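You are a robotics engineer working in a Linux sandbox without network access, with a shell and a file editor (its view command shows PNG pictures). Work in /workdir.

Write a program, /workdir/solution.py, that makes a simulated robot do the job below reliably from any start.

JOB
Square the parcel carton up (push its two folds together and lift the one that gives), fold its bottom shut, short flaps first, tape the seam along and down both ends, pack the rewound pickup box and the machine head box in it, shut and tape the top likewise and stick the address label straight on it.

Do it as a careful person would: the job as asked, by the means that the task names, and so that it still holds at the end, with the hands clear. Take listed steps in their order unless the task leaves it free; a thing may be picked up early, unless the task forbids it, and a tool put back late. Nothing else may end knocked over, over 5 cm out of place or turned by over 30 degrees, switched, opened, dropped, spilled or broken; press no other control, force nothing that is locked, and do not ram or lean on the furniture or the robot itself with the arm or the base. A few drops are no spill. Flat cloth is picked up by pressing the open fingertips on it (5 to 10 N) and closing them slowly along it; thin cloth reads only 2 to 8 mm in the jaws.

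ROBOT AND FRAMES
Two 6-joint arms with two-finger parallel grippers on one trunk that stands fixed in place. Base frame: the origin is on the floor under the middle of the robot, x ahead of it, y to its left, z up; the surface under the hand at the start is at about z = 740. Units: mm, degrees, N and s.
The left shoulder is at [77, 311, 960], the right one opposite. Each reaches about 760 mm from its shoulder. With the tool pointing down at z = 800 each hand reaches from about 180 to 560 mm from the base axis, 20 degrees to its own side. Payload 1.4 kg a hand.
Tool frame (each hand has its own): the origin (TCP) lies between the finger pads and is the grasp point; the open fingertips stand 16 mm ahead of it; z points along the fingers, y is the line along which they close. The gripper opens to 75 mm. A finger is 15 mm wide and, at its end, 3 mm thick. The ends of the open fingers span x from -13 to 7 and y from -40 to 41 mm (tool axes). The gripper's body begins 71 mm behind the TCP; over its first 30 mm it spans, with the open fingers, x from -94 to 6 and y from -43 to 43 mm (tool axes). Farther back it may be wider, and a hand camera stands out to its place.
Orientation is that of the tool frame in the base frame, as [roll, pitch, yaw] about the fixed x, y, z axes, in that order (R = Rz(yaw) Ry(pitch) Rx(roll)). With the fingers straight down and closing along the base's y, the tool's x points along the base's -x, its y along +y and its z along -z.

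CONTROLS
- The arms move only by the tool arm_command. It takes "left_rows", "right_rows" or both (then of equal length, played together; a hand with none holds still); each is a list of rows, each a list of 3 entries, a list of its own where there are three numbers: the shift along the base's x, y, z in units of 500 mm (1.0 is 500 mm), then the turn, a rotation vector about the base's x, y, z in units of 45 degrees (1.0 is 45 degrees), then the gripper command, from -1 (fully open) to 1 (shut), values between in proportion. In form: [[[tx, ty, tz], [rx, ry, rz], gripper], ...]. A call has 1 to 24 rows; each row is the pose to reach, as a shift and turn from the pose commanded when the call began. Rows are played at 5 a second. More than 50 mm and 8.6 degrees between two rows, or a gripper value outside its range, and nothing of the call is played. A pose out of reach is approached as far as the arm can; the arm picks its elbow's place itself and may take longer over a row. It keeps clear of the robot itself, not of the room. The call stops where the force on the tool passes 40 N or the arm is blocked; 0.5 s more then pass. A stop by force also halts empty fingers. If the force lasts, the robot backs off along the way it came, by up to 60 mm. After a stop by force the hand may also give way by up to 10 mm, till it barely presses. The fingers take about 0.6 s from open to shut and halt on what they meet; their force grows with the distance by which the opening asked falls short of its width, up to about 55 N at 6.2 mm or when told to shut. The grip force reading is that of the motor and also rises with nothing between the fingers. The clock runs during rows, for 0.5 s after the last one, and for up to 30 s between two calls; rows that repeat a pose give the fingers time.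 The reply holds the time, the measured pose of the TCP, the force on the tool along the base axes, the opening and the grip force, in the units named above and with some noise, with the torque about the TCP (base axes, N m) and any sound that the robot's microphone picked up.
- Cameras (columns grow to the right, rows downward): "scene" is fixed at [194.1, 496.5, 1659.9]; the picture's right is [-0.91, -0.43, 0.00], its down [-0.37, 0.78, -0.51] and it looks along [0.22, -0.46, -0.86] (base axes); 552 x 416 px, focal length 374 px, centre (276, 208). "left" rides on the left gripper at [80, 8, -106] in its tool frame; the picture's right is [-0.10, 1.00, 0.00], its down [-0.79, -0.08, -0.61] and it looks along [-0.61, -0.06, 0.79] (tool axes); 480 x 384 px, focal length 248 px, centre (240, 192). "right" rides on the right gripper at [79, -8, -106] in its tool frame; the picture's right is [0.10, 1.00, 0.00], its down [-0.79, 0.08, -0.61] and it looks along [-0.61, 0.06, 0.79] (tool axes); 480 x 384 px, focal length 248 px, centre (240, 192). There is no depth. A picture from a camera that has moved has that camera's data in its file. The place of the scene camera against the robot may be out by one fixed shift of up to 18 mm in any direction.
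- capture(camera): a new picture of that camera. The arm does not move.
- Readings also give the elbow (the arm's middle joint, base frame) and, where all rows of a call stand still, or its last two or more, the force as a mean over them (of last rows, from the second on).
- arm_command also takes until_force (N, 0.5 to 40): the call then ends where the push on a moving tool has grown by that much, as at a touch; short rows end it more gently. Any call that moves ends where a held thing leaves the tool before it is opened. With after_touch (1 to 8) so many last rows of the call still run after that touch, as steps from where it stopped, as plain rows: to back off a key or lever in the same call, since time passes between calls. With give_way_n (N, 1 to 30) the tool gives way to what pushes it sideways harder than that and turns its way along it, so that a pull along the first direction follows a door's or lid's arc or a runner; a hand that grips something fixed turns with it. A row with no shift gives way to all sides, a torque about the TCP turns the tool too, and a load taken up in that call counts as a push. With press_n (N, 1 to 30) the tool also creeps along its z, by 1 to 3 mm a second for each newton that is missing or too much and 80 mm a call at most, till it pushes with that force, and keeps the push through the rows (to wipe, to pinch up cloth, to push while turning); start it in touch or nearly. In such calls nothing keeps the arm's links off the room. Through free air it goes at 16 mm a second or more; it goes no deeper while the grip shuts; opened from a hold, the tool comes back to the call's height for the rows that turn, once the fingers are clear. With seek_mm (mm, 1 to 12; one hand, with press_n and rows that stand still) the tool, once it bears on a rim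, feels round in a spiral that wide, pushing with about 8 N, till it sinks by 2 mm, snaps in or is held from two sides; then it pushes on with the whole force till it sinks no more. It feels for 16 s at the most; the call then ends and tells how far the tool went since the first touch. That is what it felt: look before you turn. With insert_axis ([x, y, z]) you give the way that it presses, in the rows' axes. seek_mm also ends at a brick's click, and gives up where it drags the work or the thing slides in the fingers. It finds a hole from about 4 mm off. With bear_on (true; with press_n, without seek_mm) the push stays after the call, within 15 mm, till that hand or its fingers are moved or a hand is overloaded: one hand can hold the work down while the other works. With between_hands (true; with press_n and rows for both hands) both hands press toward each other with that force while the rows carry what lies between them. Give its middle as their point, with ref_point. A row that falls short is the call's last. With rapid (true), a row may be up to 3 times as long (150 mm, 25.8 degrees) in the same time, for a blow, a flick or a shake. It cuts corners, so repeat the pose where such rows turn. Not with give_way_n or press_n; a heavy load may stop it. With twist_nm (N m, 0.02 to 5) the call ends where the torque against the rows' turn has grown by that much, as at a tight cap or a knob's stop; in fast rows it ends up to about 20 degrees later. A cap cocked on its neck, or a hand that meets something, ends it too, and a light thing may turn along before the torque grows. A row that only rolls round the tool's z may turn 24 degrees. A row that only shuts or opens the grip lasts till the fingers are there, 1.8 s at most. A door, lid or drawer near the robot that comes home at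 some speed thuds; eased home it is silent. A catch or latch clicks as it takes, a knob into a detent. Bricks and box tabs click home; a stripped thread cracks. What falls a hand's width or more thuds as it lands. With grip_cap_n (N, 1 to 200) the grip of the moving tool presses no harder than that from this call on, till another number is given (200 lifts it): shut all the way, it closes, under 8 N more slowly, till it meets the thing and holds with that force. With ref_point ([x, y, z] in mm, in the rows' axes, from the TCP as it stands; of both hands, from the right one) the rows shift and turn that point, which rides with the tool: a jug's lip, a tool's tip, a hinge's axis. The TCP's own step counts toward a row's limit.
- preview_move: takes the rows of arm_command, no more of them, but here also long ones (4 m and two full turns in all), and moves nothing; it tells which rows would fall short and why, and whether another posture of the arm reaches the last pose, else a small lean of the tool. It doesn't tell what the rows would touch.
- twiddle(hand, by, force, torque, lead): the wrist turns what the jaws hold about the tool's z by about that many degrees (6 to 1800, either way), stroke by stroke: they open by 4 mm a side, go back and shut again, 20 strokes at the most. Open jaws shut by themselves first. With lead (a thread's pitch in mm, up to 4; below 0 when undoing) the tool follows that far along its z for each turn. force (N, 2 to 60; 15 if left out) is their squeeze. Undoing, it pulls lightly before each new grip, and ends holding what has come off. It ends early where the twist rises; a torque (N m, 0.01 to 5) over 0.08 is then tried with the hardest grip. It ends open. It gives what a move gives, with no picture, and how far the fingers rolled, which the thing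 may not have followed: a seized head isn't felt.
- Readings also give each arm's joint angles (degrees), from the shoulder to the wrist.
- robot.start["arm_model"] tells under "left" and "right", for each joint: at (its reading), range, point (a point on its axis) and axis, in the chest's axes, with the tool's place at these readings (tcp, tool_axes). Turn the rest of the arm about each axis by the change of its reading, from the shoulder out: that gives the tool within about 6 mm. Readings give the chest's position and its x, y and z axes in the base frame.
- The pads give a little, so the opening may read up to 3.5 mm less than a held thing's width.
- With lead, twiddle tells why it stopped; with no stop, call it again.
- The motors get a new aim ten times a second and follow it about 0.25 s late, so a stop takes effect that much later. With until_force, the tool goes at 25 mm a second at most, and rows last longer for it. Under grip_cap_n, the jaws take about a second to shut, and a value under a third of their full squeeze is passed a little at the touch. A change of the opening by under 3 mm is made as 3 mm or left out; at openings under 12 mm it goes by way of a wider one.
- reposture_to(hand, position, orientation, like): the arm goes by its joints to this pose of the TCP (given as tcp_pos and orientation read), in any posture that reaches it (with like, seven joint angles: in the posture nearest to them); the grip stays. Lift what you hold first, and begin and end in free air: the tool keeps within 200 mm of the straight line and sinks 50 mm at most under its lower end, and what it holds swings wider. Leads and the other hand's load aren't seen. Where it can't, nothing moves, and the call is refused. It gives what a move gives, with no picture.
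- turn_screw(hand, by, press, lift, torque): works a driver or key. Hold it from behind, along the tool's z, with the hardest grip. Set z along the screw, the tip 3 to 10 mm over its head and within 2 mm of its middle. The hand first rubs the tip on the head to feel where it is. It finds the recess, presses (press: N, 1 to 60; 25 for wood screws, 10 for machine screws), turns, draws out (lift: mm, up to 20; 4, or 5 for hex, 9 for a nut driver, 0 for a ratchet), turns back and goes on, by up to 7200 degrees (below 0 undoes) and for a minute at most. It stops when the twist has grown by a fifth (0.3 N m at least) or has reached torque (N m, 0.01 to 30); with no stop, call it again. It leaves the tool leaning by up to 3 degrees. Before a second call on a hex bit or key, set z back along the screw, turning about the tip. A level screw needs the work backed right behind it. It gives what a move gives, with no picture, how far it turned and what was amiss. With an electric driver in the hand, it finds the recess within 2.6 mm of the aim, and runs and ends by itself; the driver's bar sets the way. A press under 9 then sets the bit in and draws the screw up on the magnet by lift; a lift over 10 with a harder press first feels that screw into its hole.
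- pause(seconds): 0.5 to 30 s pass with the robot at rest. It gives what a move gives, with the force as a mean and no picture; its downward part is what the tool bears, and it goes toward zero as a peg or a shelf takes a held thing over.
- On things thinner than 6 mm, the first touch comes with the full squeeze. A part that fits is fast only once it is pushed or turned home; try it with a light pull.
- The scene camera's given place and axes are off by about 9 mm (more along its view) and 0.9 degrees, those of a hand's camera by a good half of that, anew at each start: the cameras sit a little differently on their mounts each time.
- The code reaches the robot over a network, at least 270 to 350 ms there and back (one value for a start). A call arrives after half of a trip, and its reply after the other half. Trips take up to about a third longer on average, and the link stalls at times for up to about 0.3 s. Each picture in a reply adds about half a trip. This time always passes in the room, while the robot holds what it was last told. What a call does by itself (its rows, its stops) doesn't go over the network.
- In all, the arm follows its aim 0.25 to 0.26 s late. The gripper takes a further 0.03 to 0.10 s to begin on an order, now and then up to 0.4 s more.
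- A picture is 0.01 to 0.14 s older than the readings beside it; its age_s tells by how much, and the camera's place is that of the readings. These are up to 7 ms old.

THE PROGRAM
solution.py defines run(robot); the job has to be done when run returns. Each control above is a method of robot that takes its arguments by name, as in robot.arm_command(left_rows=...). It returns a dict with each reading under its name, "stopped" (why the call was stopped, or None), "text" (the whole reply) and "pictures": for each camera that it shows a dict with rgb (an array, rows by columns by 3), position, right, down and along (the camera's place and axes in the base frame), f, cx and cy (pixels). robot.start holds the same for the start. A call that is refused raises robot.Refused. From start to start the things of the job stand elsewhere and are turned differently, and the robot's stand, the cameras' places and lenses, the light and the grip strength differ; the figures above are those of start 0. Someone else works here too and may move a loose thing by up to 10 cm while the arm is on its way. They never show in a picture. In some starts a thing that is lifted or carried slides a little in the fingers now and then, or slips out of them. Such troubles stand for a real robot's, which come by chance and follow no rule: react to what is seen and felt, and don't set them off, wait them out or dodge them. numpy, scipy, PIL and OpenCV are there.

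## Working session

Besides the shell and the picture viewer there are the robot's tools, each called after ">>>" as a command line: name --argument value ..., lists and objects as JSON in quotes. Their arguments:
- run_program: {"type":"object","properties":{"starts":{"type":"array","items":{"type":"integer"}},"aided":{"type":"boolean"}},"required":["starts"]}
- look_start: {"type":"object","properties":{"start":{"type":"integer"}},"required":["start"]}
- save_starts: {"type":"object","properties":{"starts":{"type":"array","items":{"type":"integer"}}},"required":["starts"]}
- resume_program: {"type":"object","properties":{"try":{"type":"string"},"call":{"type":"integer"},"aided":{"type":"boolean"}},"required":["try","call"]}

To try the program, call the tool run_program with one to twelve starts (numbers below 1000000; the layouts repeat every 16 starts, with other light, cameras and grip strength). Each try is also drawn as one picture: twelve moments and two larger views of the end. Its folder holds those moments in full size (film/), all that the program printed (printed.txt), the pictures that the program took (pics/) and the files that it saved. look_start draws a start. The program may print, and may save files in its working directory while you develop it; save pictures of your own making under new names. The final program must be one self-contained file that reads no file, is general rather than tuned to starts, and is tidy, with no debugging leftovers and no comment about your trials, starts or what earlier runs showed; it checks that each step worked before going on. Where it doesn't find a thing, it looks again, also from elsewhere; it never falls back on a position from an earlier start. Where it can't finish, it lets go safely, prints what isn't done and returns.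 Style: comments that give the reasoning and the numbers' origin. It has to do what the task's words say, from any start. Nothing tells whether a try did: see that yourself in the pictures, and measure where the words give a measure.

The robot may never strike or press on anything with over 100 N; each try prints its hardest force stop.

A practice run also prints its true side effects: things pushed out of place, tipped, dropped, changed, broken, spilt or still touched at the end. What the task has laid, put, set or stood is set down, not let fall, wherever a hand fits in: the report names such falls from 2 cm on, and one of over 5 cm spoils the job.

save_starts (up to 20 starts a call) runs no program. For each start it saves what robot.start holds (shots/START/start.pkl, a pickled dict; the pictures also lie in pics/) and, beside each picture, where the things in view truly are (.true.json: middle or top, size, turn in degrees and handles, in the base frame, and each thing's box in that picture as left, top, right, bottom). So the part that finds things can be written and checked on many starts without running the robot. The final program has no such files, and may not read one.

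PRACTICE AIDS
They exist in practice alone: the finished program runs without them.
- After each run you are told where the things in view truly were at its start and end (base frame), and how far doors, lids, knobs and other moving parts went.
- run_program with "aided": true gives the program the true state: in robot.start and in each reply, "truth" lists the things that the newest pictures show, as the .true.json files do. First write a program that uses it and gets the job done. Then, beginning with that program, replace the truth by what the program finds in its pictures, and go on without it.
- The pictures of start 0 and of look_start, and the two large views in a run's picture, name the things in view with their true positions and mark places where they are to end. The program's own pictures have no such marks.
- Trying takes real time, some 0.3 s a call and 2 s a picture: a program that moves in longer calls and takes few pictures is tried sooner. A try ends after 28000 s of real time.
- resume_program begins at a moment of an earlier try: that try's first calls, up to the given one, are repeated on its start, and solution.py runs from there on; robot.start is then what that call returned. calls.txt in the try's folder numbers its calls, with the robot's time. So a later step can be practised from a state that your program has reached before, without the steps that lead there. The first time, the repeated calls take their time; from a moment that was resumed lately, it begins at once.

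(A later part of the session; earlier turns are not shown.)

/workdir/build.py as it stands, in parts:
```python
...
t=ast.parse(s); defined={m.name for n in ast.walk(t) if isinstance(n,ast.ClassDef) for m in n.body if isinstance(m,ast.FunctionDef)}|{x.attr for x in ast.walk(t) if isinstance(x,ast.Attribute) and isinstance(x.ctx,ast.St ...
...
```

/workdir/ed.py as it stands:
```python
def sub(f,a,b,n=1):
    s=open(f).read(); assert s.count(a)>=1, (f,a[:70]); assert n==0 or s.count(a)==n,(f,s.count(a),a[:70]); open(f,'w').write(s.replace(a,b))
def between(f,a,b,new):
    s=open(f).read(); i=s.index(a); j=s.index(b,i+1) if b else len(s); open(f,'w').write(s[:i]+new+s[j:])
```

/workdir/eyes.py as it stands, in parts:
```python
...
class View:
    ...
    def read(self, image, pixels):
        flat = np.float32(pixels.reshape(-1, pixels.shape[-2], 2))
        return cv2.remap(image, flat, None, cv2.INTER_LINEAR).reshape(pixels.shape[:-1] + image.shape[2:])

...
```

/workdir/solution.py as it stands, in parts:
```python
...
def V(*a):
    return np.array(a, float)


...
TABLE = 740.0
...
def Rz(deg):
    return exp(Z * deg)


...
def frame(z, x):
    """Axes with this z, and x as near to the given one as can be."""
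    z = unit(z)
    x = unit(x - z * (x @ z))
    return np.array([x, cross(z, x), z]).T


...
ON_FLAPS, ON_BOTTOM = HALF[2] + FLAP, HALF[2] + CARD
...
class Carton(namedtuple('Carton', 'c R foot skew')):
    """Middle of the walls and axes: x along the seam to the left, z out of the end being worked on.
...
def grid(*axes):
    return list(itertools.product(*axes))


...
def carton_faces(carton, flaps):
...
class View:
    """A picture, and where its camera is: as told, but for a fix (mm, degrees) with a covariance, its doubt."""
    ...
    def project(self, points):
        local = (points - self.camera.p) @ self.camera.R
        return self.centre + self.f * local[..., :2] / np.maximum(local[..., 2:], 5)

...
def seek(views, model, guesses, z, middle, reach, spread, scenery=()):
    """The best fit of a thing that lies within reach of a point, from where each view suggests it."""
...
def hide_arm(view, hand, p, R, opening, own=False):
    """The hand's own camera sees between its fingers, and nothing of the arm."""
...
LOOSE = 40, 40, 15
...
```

View /workdir/runs/099_start160/film.png

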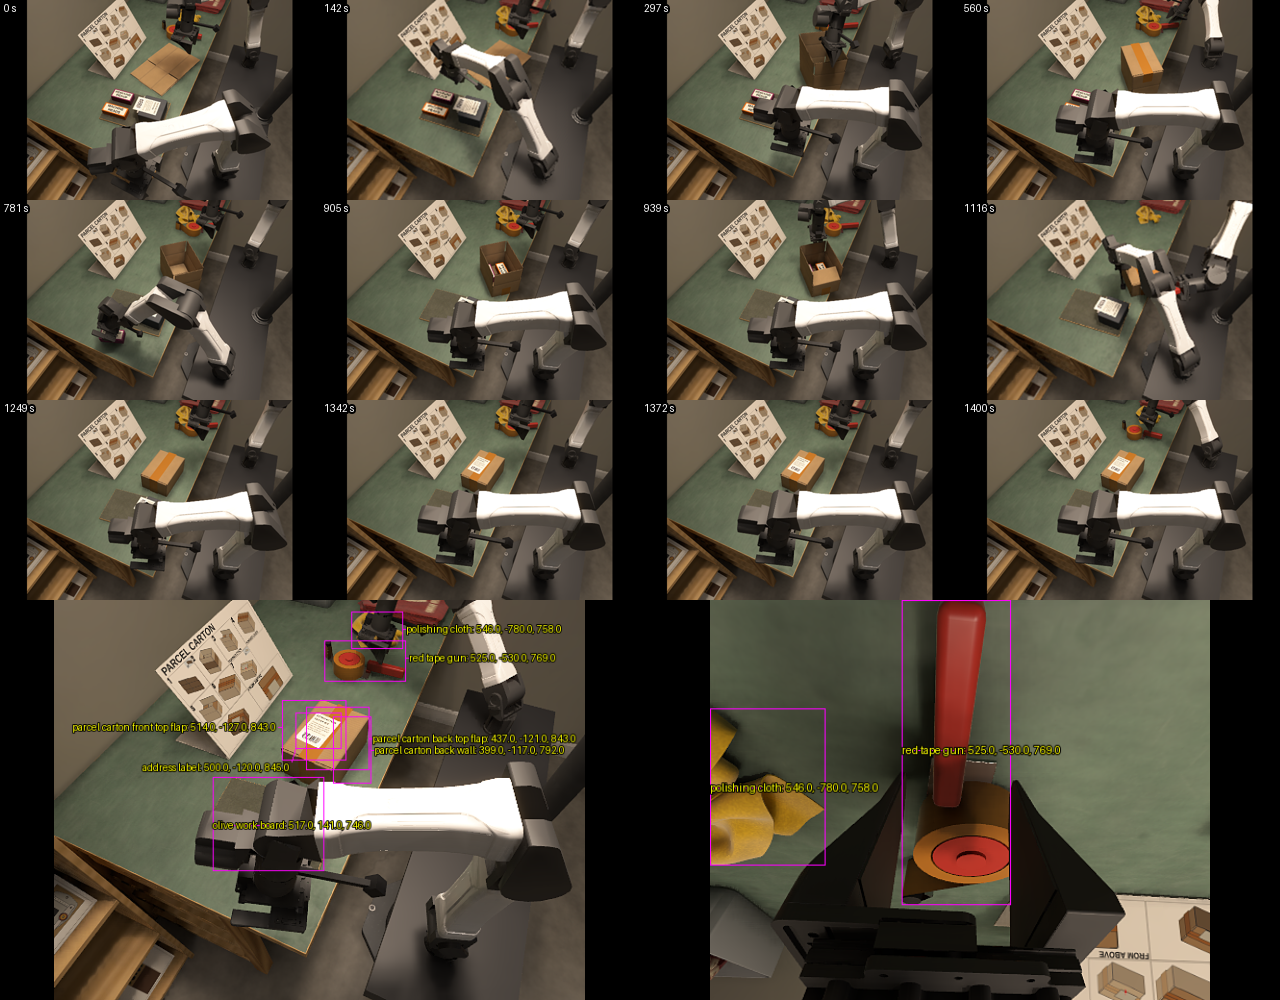

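```bash
cd /workdir; export OMP_NUM_THREADS=1; cat runs/099_start160/pics/020_*.json | head -c 700; echo; ls runs/099_start160/pics | tail -4; grep -c capture runs/099_start160/calls.txt; ls runs/099_start160/pics/*.png | wc -l
```

```text
694_scene.json
694_scene.png
695_right.json
695_right.png
114
117cat: 'runs/099_start160/pics/020_*.json': No such file or directory
```

```bash
cd /workdir; export OMP_NUM_THREADS=1; cat runs/099_start160/pics/695_right.json | tr -d ' \n' | head -c 700; echo; tail -4 runs/099_start160/calls.txt; ls runs/099_start160/pics/*.png | head -8; grep -n capture runs/099_start160/calls.txt | head -5
```

```text
{"position":[353.2,-552.0,919.5],"right":[-0.1026,0.9947,-0.006],"down":[0.6824,0.0748,0.7271],"along":[0.7237,0.0704,-0.6865],"f":248.3,"cx":240.0,"cy":192.0,"age_s":0.041}
655 1396.7 s arm_command
656 1398.4 s arm_command
657 1398.8 s capture
658 1399.3 s capture
runs/099_start160/pics/000_left.png
runs/099_start160/pics/000_right.png
runs/099_start160/pics/000_scene.png
runs/099_start160/pics/006_scene.png
runs/099_start160/pics/015_left.png
runs/099_start160/pics/022_left.png
runs/099_start160/pics/030_right.png
runs/099_start160/pics/035_right.png
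5:5 6.9 s capture
12:12 22.2 s capture
17:17 36.5 s capture
23:23 51.0 s capture
27:27 59.8 s capture
```

```bash
cd /workdir; export OMP_NUM_THREADS=1; cat > chk.py <<'E'
"""sheets for checking unaided runs: python chk.py run mode starts..."""
import sys,glob,re,json,cv2,numpy as np
run,mode=sys.argv[1:3]; starts=sys.argv[3:] or sorted(d.split('start')[1] for d in glob.glob(f'runs/{run}_*'))
def load(k):
    d=glob.glob(f'runs/{run}_start{k}')[0]
    ts=[float(l.split()[1]) for l in open(d+'/calls.txt') if 'capture' in l]; fs=sorted(glob.glob(d+'/pics/*.png'),key=lambda f:int(f.split('/')[-1].split('_')[0]))[3:]
    steps=[(float(m[1]),m[2]) for m in re.finditer(r'^(\d+) s: (.*)$',open(d+'/printed.txt').read(),re.M)]
    return list(zip(ts,fs)),steps
def during(k,name):
    pics,steps=load(k); return [[f for t,f in pics if a-.5<=t<b+.5] for (a,n),(b,_) in zip(steps,steps[1:]+[(1e9,'')]) if n==name]
def tag(im,t): im=im.copy(); cv2.putText(im,t,(3,13),0,.45,(0,255,255),1); return im
def around(f,size,last=None):
    im=cv2.imread(f); c=json.load(open(f[:-3]+'json')); P=np.array(last,float)-c['position']; u=int(c['cx']+c['f']*(P@c['right'])/(P@c['along'])); v=int(c['cy']+c['f']*(P@c['down'])/(P@c['along']))
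    im=cv2.copyMakeBorder(im,size,size,size,size,0); return im[v:v+2*size,u:u+2*size]
def spot(f):
    """the parcel's place from the left glance's aim"""
    c=json.load(open(f[:-3]+'json')); p,a=np.array(c['position']),np.array(c['along']); return p+a*(845-p[2])/a[2]
rows=[]
for k in starts:
    row=[]; checks=during(k,'check strip')
    if mode=='tape':
        for fs in checks[-2:] if len(checks)<3 else (checks[0],checks[-1]):
            for cam in 'left','right':
                f=[f for f in fs if cam in f][-1]; row.append(tag(cv2.resize(cv2.imread(f)[:330,60:420],(186,170),interpolation=cv2.INTER_AREA),f'{k} {cam}'))
    else:
        c=np.mean([spot([f for f in checks[-1] if cam in f][-1]) for cam in('left','right')],0)
        f=[f for f in during(k,'fold short left')[-1] if 'right' in f][0]; row.append(tag(cv2.resize(cv2.imread(f),(250,200),interpolation=cv2.INTER_AREA),k))
        f=[f for f in during(k,'pack')[-1] if 'scene' in f][-1]; row.append(cv2.resize(around(f,55,c),(200,200),interpolation=cv2.INTER_CUBIC))
        f=[f for f in during(k,'press label')[-1] if 'scene' in f][-1]; row.append(cv2.resize(around(f,65,c),(200,200),interpolation=cv2.INTER_CUBIC))
    rows.append(np.hstack(row))
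if len(rows)%2: rows.append(rows[0]*0)
cv2.imwrite('v/a.png',np.vstack([np.hstack(rows[i:i+2]) for i in range(0,len(rows),2)]))
E
python chk.py 099 tape
```

```text
(no output)
```

View /workdir/v/a.png

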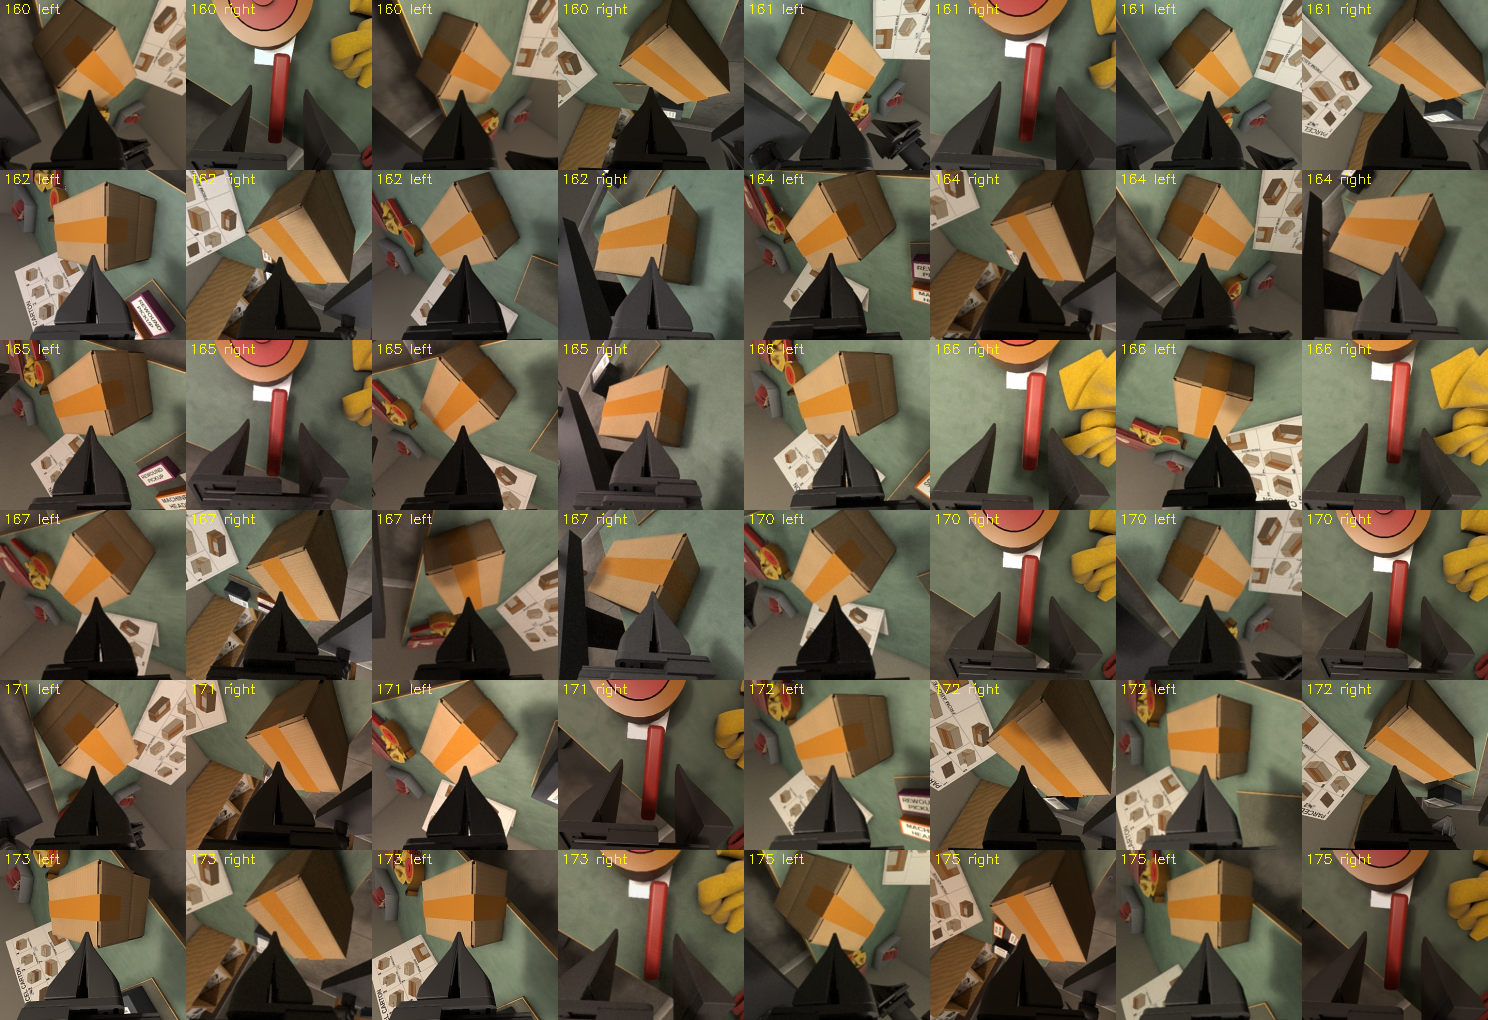

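```bash
cd /workdir; export OMP_NUM_THREADS=1; python - <<'E'
from ed import *
sub('chk.py','a-.5<=t<b+.5','a+1.2<=t<b+1.2')
sub('chk.py',"row.append(tag(cv2.resize(cv2.imread(f)[:330,60:420],(186,170),interpolation=cv2.INTER_AREA),f'{k} {cam}'))","row.append(tag(cv2.resize(np.uint8(255*(cv2.imread(f)[:260,90:420]/255)**.55),(190,150),interpolation=cv2.INTER_AREA),f'{k} {cam}'))")
E
python chk.py 099 tape; cp v/a.png v/b.png; python chk.py 099 end
```

```text
(no output)
```

View /workdir/v/b.png

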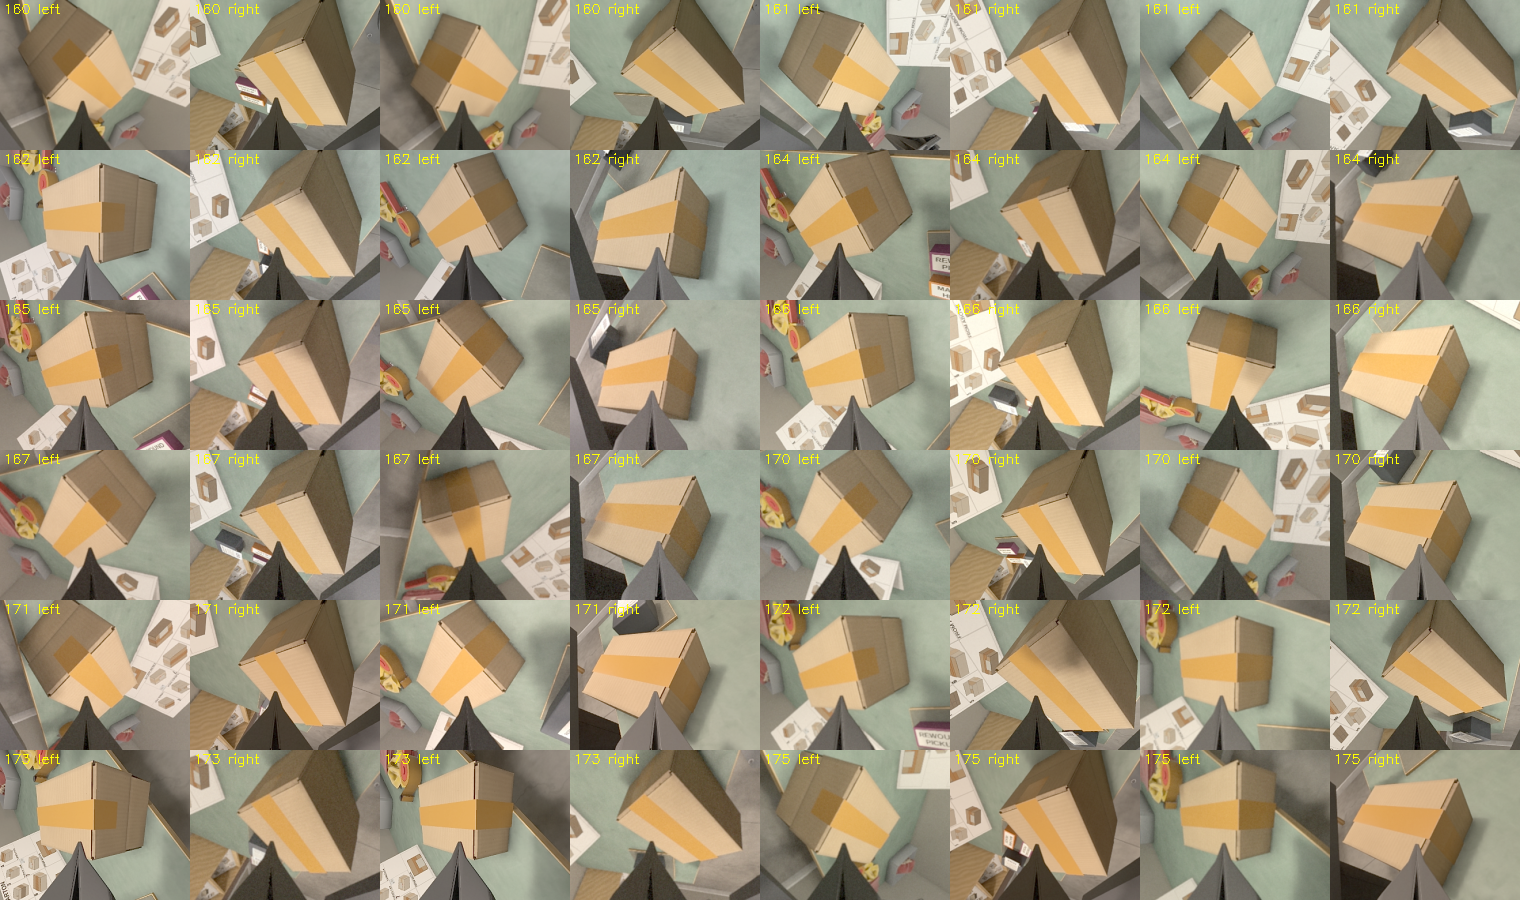

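View /workdir/v/a.png

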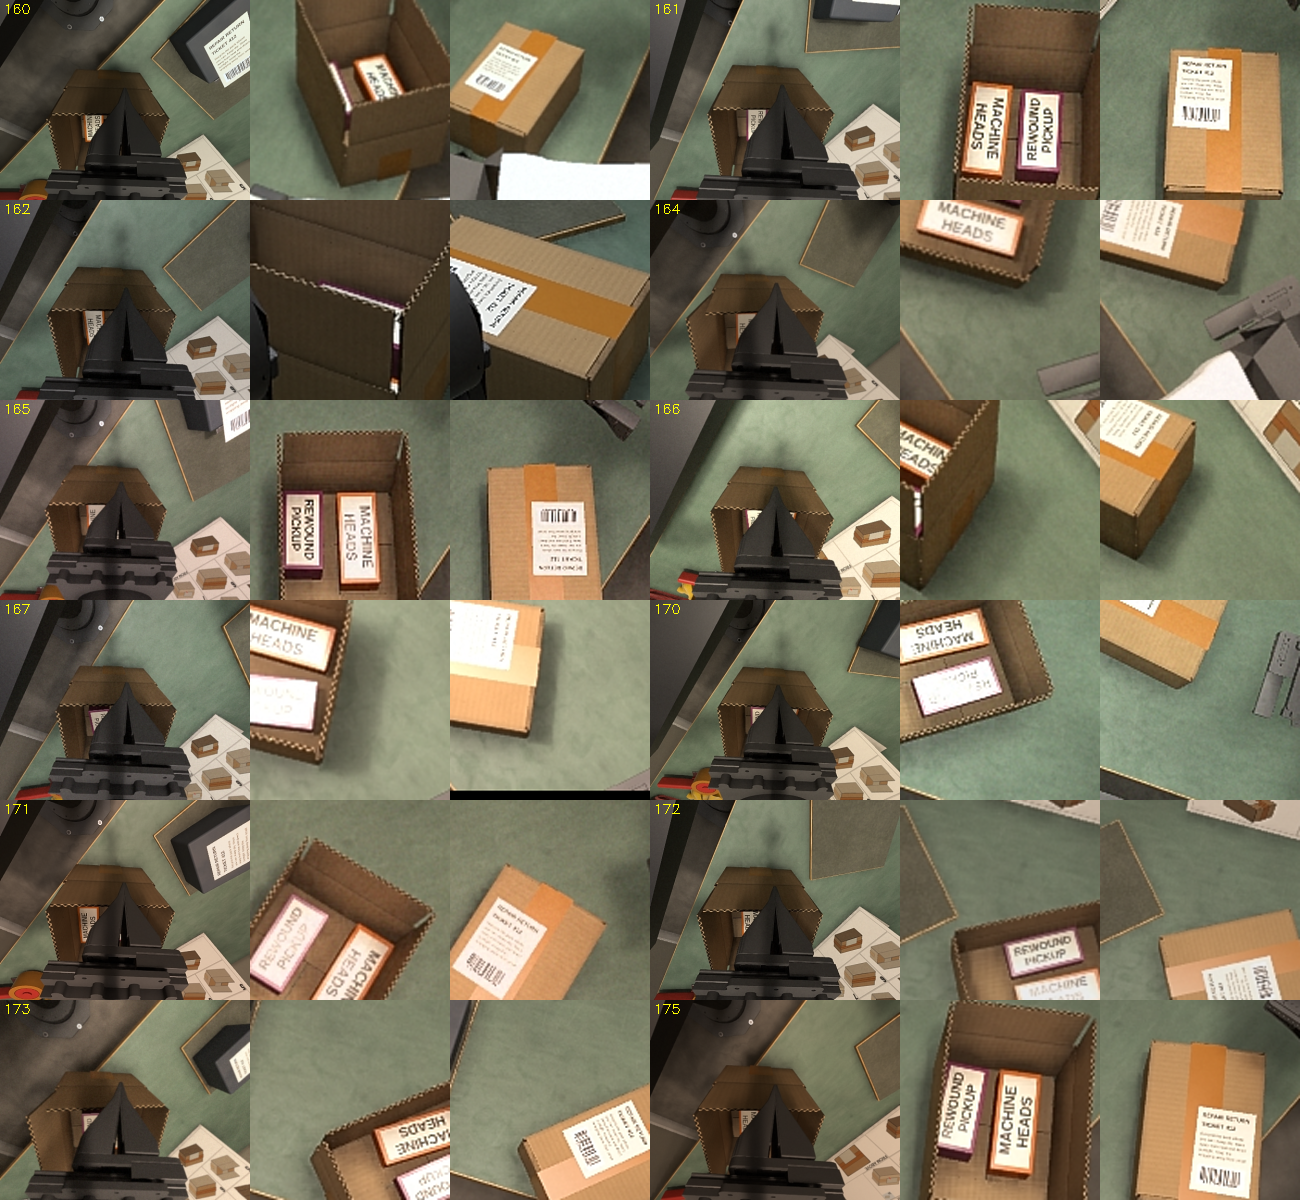

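```bash
cd /workdir; export OMP_NUM_THREADS=1; grep -B7 -A6 -m1 "left the tool" runs/097_start128/log.txt | cut -c1-170; echo; grep -h "TROUBLE.*left the tool" runs/0[89]*/log.txt | sed 's/.*@//' | sed 's/:[0-9]*//g' | sort | uniq -c; ls -d runs/0[89]* | wc -l; grep -l "^== tape" runs/0[89]*/log.txt | wc -l
cat > chk2.py <<'E'
"""unfolds both ends and the top from the check pictures"""
import sys; sys.argv[2:2]=['none']
exec(open('chk.py').read().split('rows=[]')[0])
from solution import *
rows=[]
for k in starts:
    checks=during(k,'check strip'); row=[]
    for n,fs in enumerate((checks[0],checks[-1])):
        views=[]
        for cam in 'left','right':
            f=[f for f in fs if cam in f][-1]; c=json.load(open(f[:-3]+'json')); c={a:np.array(b) if isinstance(b,list) else b for a,b in c.items()}; c['rgb']=cv2.imread(f)[...,::-1].copy()
            v=View(c,np.zeros(6),np.diag(V(10,10,10,3,3,3)**2)); hide_arm(v,cam,*(lambda R:(c['position']-R@V(80,8 if cam=='left' else -8,-106),R))(frame(c['along'],c['right'])@frame(V(-.61,-.06*(1 if cam=='left' else -1),.79),V(-.1*(1 if cam=='left' else -1),1,0)).T),0,True); v.rgb=c['rgb']
            foot=ON_BOTTOM if n else ON_FLAPS; top=TABLE+foot+ON_BOTTOM; a=c['along']; aim=c['position']+a*(top-c['position'][2])/a[2]
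            model=lambda x,y,az: carton_faces(Carton(V(x,y,TABLE+foot),Rz(az),foot,0.),[90]*4)
            F=seek([v],model,grid(range(105,146,8)),top,aim,170,LOOSE,[]); C=Carton(V(*F.values[:2],TABLE+foot),Rz(F.values[2]),foot,0.); e=1 if cam=='left' else -1
            s,y=np.meshgrid(np.arange(-40,100.),np.arange(-60,60.),indexing='ij'); P=C.c+np.dstack([e*(113.5+np.minimum(s,0)),y,ON_BOTTOM-np.maximum(s,0)])@C.R.T
            uv=np.float32(F.views[0].project(P)); im=cv2.remap(c['rgb'],uv[...,0],uv[...,1],cv2.INTER_LINEAR).astype(float)
            for part in im[:40],im[40:]: part*=150/np.median(part[...,1]); 
            g=im.mean(2,keepdims=True); im=np.clip(g+(im-g)*1.5,0,255)*.85; im=np.uint8(im[...,::-1]).copy()
            for d in 0,30,50: im[40+d,:10]=255
            row.append(tag(cv2.resize(im,(150,175)),f"{k} {'BT'[n]}{cam[0]}"))
    rows.append(np.hstack(row))
if len(rows)%2: rows.append(rows[0]*0)
cv2.imwrite('v/a.png',np.vstack([np.hstack(rows[i:i+2]) for i in range(0,len(rows),2)]))
E
python chk2.py 099
```

```text
#572 t1161 closing far 89 5 l:e[1 3 1]F[-1 -2 -6]o0 
#574 t1162 folded far l:e[1 3 1]F[-1 -2 -7]o0 | bB=90 bT=90 fB=90 fT=90 lB=90 lT=90 lW=90 rB=90 rT=90 in[376 -153 748] y-57 t90
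#578 t1171 shut l:e[-4 3 2]F[2 -3 -10]o50 r:e[-1 -1 -3]F[-1 -1 2]o0 | bB=90 bT=90 fB=90 fT=90 lB=90 lT=90 lW=90 rB=90 rT=90 in[376 -153 748] y-57 t90
== tape2 call 578 t1171 real 2084 | bB=90 bT=90 fB=90 fT=90 lB=90 lT=90 lW=90 rB=90 rT=90 in[376 -153 748] y-57 t90
   see #583 gun 2v [588 -602 32] err[-1 7 1] o0.70 i0.66 s0.64
#586 t1191 gun taken r:e[2 0 -3]F[-1 -0 1]o22 
   see #588 carton 2v [377 -146 124 90 90 90 90 90]  o0.89 i0.93 s0.60
  #590 ! heard: thud stopped in row 9 (right hand): the held thing left the tool; the commanded pose is now the measured one
  TROUBLE stopped in row 9 (right hand): the held thing left the tool; the commanded pose is now the measured one @ tape:775 lay_strip:833 go:76
== regroup2 call 593 t1206 real 2152 | bB=90 bT=90 fB=90 fT=90 lB=90 lT=90 lW=90 rB=90 rT=90 in[376 -153 748] y-57 t90
   see #597 gun 1v [489 -501 82] err[74 -11 -32] o0.59 i0.61 s0.70 e18
   plan right viewing (0, 80, 380, 60) 35
   see #601 gun 2v [489 -500 82] err[74 -11 -32] o0.44 i0.59 s0.42 e17
   plan right viewing (0, 80, 380, 60) 35

      1  flare
      3  pack bring_near put_box go
      5  pack go
      1  tape lay_strip go
90
46Traceback (most recent call last):
  File "/workdir/chk2.py", line 7, in <module>
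    checks=during(k,'check strip'); row=[]
  File "<string>", line 10, in during
  File "<string>", line 5, in load
IndexError: list index out of range
```

View /workdir/v/a.png

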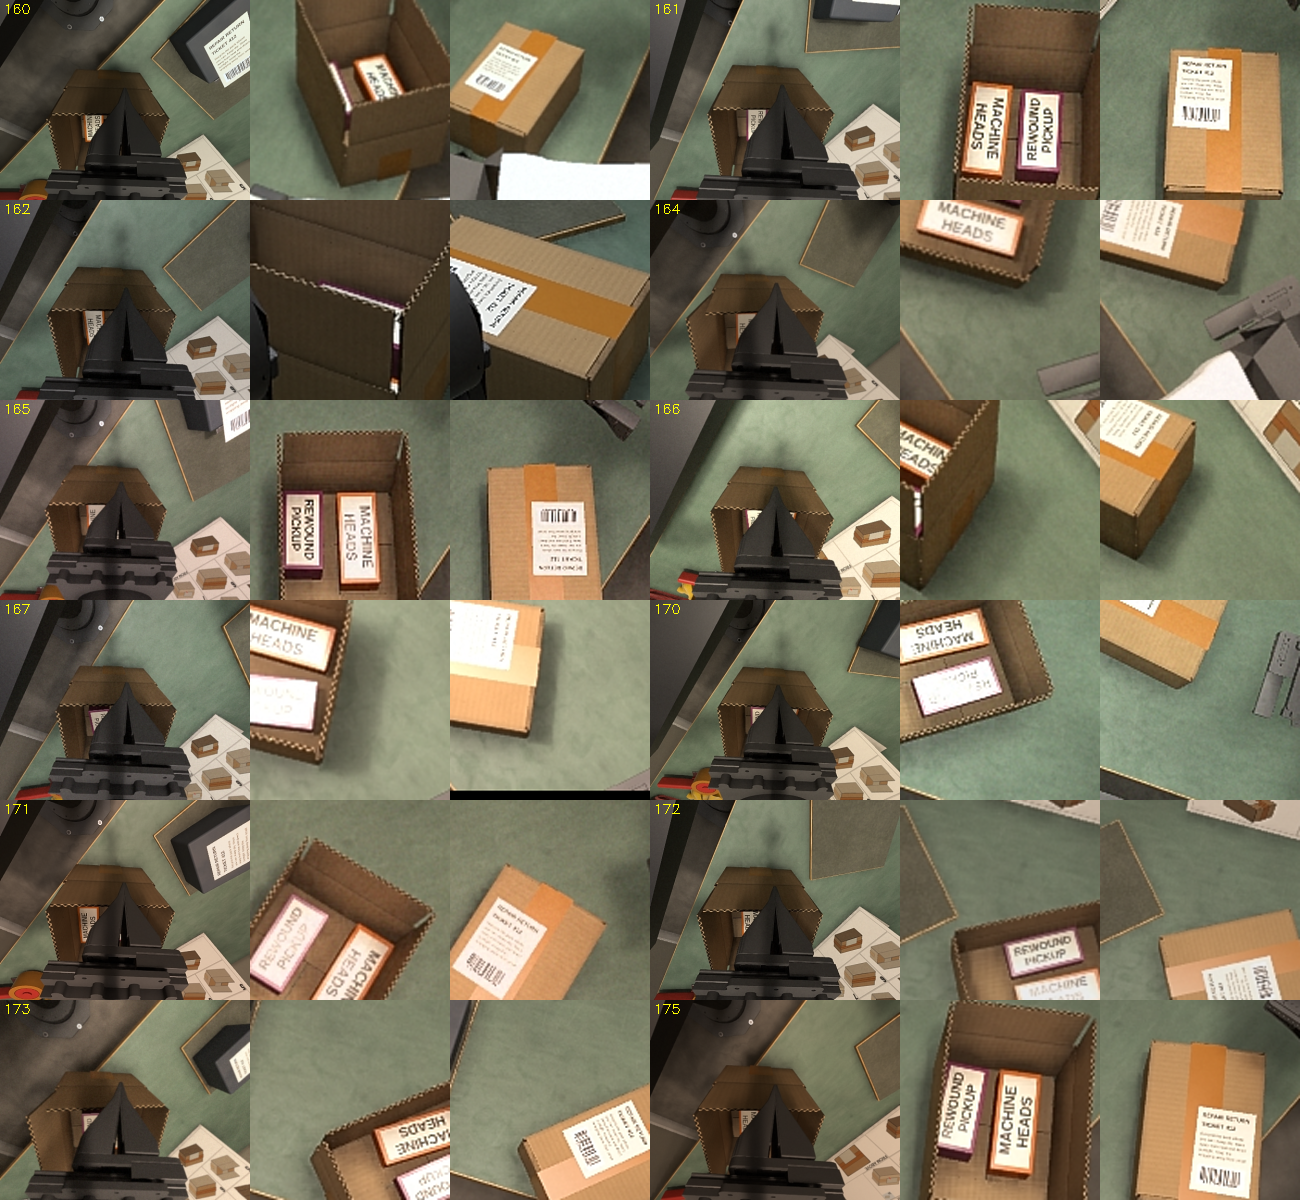

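```bash
cd /workdir; export OMP_NUM_THREADS=1; sed -i 's/^from solution import \*/R_=run; from solution import *; run=R_/' chk2.py; python chk2.py 099 2>&1 | tail -3
```

```text
(no output)
```

View /workdir/v/a.png

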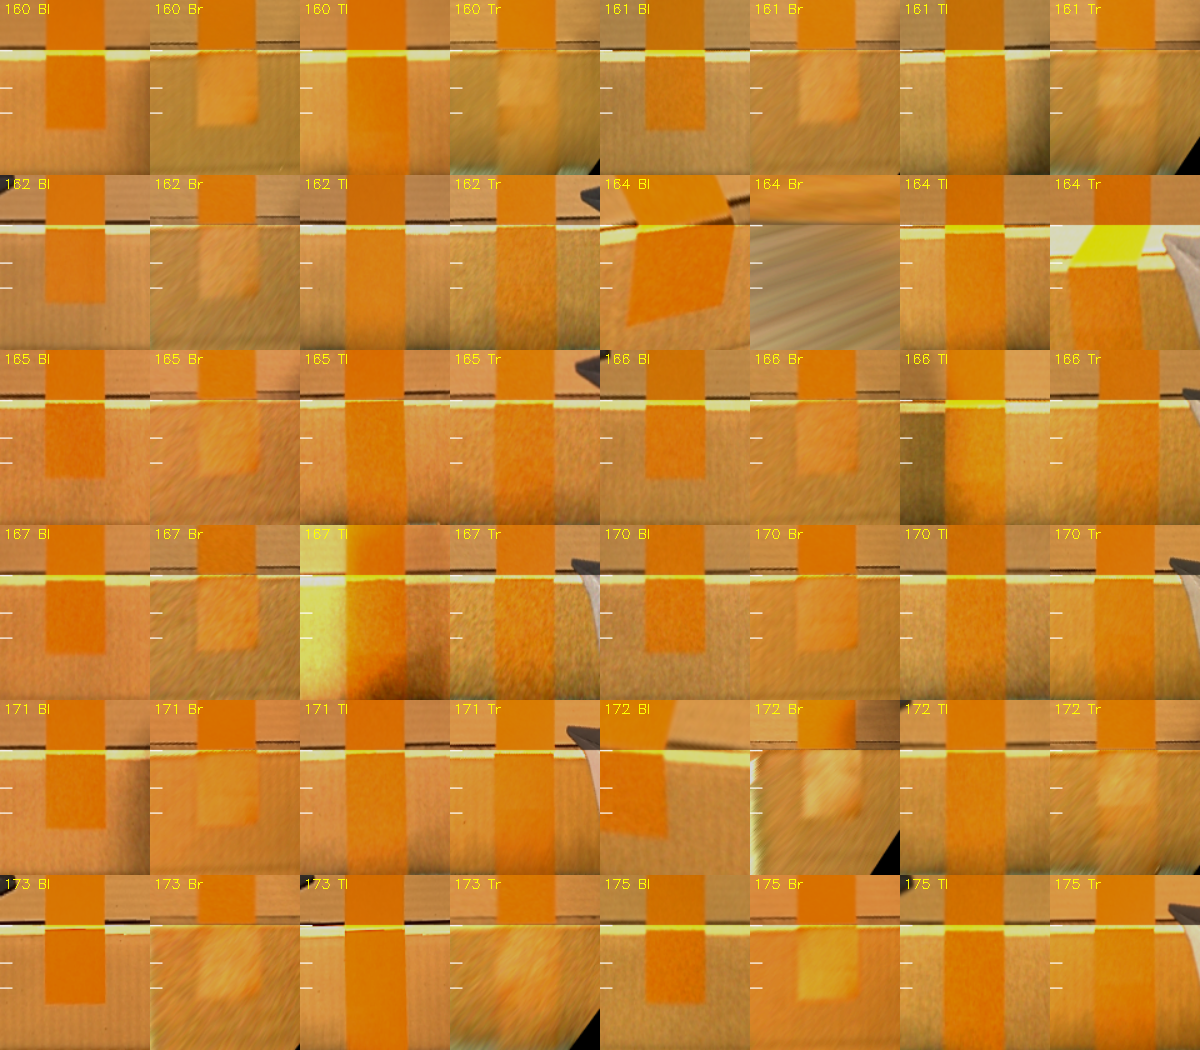

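```bash
cd /workdir; export OMP_NUM_THREADS=1; python - <<'E'
import glob,json,numpy as np,cv2
best=[]
for f in glob.glob('runs/099_start1*/pics/*t.json'):
    k=f.split('/')[1][-3:]; L={'164':(775,-234),'165':(778,-171),'166':(691,-92),'167':(780,-161),'161':(738,-289)}.get(k)
    if not L: continue
    c=json.load(open(f)); P=np.array([*L,850.])-c['position']; z=P@c['along']; u=c['f']*(P@c['right'])/z; v=c['f']*(P@c['down'])/z
    if z>0 and abs(u)<150 and -150<v<20 and P[0]/np.linalg.norm(P)>.6: best.append((z,f))
best.sort(); print(best[:4]); cv2.imwrite('v/a.png',np.hstack([cv2.resize(cv2.imread(f[:-4]+'png'),None,fx=1.5,fy=1.5,interpolation=cv2.INTER_CUBIC) for _,f in best[:2]]))
E
```

```text
[(np.float64(393.72654), 'runs/099_start166/pics/482_left.json'), (np.float64(414.59349), 'runs/099_start166/pics/365_left.json'), (np.float64(432.2354), 'runs/099_start166/pics/145_left.json'), (np.float64(446.89444), 'runs/099_start164/pics/463_right.json')]
```

View /workdir/v/a.png

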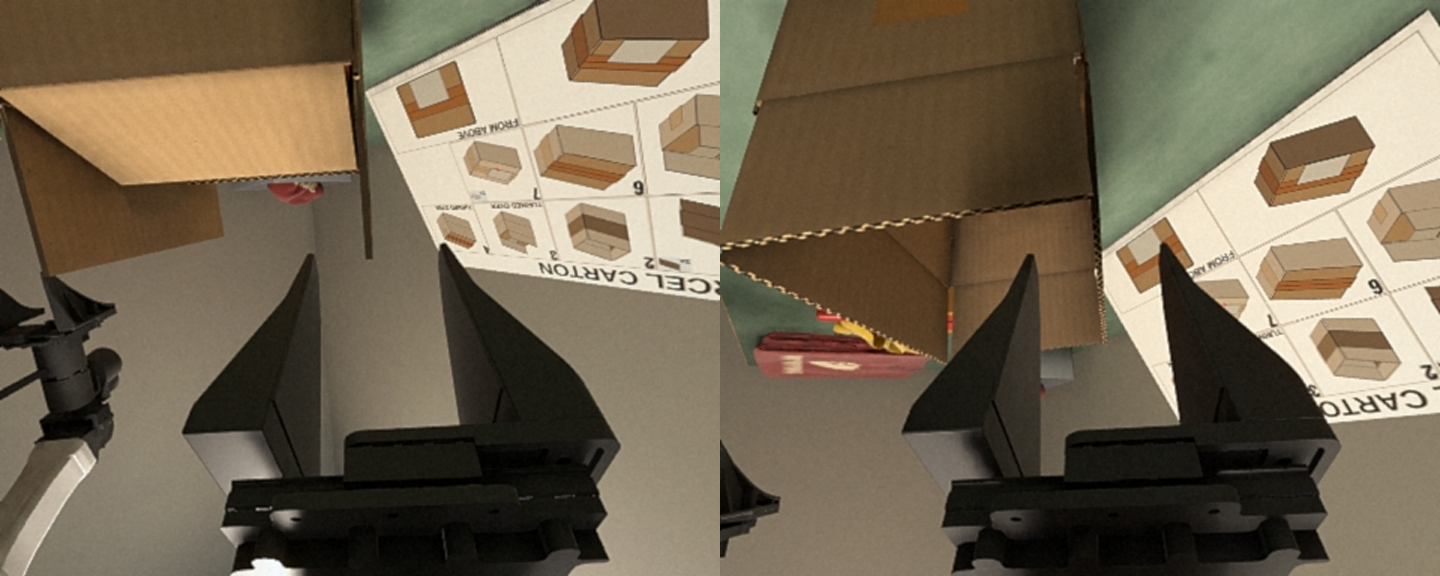

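```bash
cd /workdir && ls && wc -l solution.py && diff solution.py old/solution_a.py && echo same && grep -n "def " job.py | head -120
```

```text
__pycache__
aided.py
build.py
chk.py
chk2.py
core.py
d1.py
d10.py
d11.py
d2.py
d3.py
d4.py
d5.py
d6.py
d7.py
d7a.txt
d7b.txt
d8.py
d9.py
dev.py
dry.py
dry.sh
e20.py
e21.py
ed.py
ex.py
eyes.py
gun.py
job.py
kin.py
known
lab1.py
lay.py
lib.py
old
pics
plan.py
recs.py
runs
scan.py
shim.py
shots
show.sh
solution.py
sq.py
st.sh
start0
sv.py
t.py
t10.py
t11.py
t12.py
t2.py
t3.py
t4.py
t5.py
t6.py
t7.py
t8.py
t9.py
tab.py
things.py
tools.py
top.txt
v
v1.py
v10.py
v11.py
v12.py
v13.py
v14.py
v15.py
v16.py
v17.py
v18.py
v19.py
v2.py
v20.py
v21.py
v22.py
v23.py
v24.py
v25.py
v26.py
v27.py
v28.py
v29.py
v3.py
v30.py
v31.py
v32.py
v33.py
v34.py
v35.py
v36.py
v37.py
v38.py
v4.py
v40.py
v41.py
v42.py
v43.py
v5.py
v6.py
v7.py
v8.py
v9.py
vs.py
watch.py
2781 solution.py
same
6:def handle_grip(lean, along, turn):
14:def box_grip(lean, roll, along, turn, aslant=0):
23:def taping(carton, along, up, tilt):
29:def at_tip(point, R, force=0 * Z, opening=0, tip=TIP):
34:def backed(way, by, opening=None):
39:def raised(way, by, opening=None):
43:def laying(goal, hold):
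49:def fold_rise(flat, angle):
54:def fold_way(flat, hand, option, fold, angle, newtons=0, down=0):
67:def fold_path(flat, hand, angle, *option):
73:def fold_cost(hand, tilt, skew, off):
77:def pushed(flat, point, by, tip):
89:    def __init__(self, robot):
100:    def best_pushes(self, *skip):
108:        def gap(flat):
111:        def ease(flat):
120:        def pushes(flat):
128:        def tried(before, flat):
138:    def push_plan(self, edge, by, rated=False):
142:        def pushing(tilt, roll):
153:    def push(self, edge, by):
159:    def square_up(self):
171:    def push_open(self):
175:            def pushing(*option):
189:        def both(*stages, step=8):
194:        def tips():
199:        def width():
202:        def level():
267:    def stand_up(self):
274:        def standing_up(along, skew, sign, raised_by, bent, tilts=(0, 25, 50, 70, 90)):
284:        def stand(*option):
289:        def cost(along, skew, sign, raised_by, bent):
335:    def pinch(self, hand):
341:    def on_spot(self):
344:    def drag(self, goal):
356:    def off_spot(self, mm, degrees):
362:    def bring_to_spot(self):
363:        def dragging(side, skew, sign):
377:    def swing(self, az):
379:        def swinging(skew, tilt, roll):
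396:    def roll_over(self):
404:        def course():
410:        def pad(hand, option, station, gap=0, newtons=0, lift=0):
419:            def rolling(*option):
429:        def both(*stages, step=10):
449:    def card(self, *skip):
454:    def bending(self, side, angle, along, skew, sign, moment):
461:    def flare(self, side):
464:        def flaring(*option):
485:    def fold_far(self):
491:        def way(option, angle, newtons=0):
499:        def folding(*option):
524:    def flap_way(self, side, option, angle, tilt, by_tip, force=0 * Z):
532:    def fold_short(self, side):
541:        def ways(option, stages):
544:        def folding(*option):
570:    def fold_near(self):
577:        def ways(option, stages):
580:        def folding(*option):
601:    def let_go(self, hand):
606:    def shut(self):
615:    def fold_long(self):
618:        def corner(skew, sign):
634:        def fin(yaw, lean, off, up, newtons=0):
640:        def flattening(*option):
650:        def turned(angle, moment):
680:    def gun_way(self, gun, force=0 * Z):
684:    def held_gun(self):
687:    def take_gun(self, grip):
701:    def carry(self, hand, name, width, balls, newtons, middle):
711:    def unload(self, hand, pose):
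718:    def put_gun(self, gun):
729:    def rate_gun(self, grip, *places):
733:    def move_gun(self, goal):
737:    def turn_gun(self):
745:        def laid(dx, dy, yaw):
748:        def turning(*option):
751:        def cost(dx, dy, yaw):
763:    def straddle(self, newtons, up=0, lean=0, opening=50):
770:    def tape(self):
789:    def check_strip(self):
798:    def leave_seam(self):
812:    def lay_strip(self):
820:        def at(along, up, tilt, force=0 * Z):
824:        def place():
827:        def roll(*ways, astray=32):
834:        def align():
871:        def pressing(along, off, az, tilt, roll):
918:    def take_box(self, hand, name, grip):
930:    def put_box(self, hand, course, opening=75):
953:    def taking(self, hand, box, grip):
959:    def rate_taking(self, name, hand, grip, places=None):
963:    def packing_course(self, name, hold, end, tip):
973:    def pack(self):
978:        def card():
982:        def packing(name, hold, *turn):
985:        def ease(name, hand, grip):
989:        def packers(name):
1020:    def check_packed(self, name):
1034:    def count_packed(self, name):
1042:    def bring_near(self, name, packers):
1048:        def corners(scale):
1063:        def first(hand, grip):
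1067:        def best_place(hand, grip):
1088:    def stick_label(self):
1090:        def grip(skew, roll, tilt, back=0):
1095:        def target(along, flap, turn):
1098:        def peeling(skew, roll, tilt, *_):
1102:        def laid(skew, roll, tilt, *place):
1106:        def labelling(skew, roll, tilt, *lay):
1109:        def ease(hand):
1115:        def cost(skew, roll, tilt, laid_tilt, along, *_):
1144:    def lay_label(self, hand, taken, hold, goal):
1174:    def dab(self, label, places, hands):
1176:        def dabbing(az, tilt, roll):
1187:    def press_label(self):
1200:    def choose_spot(self):
1206:        def seam(x, y):
1209:        def cost(x, y):
1223:    def next_step(self):
```

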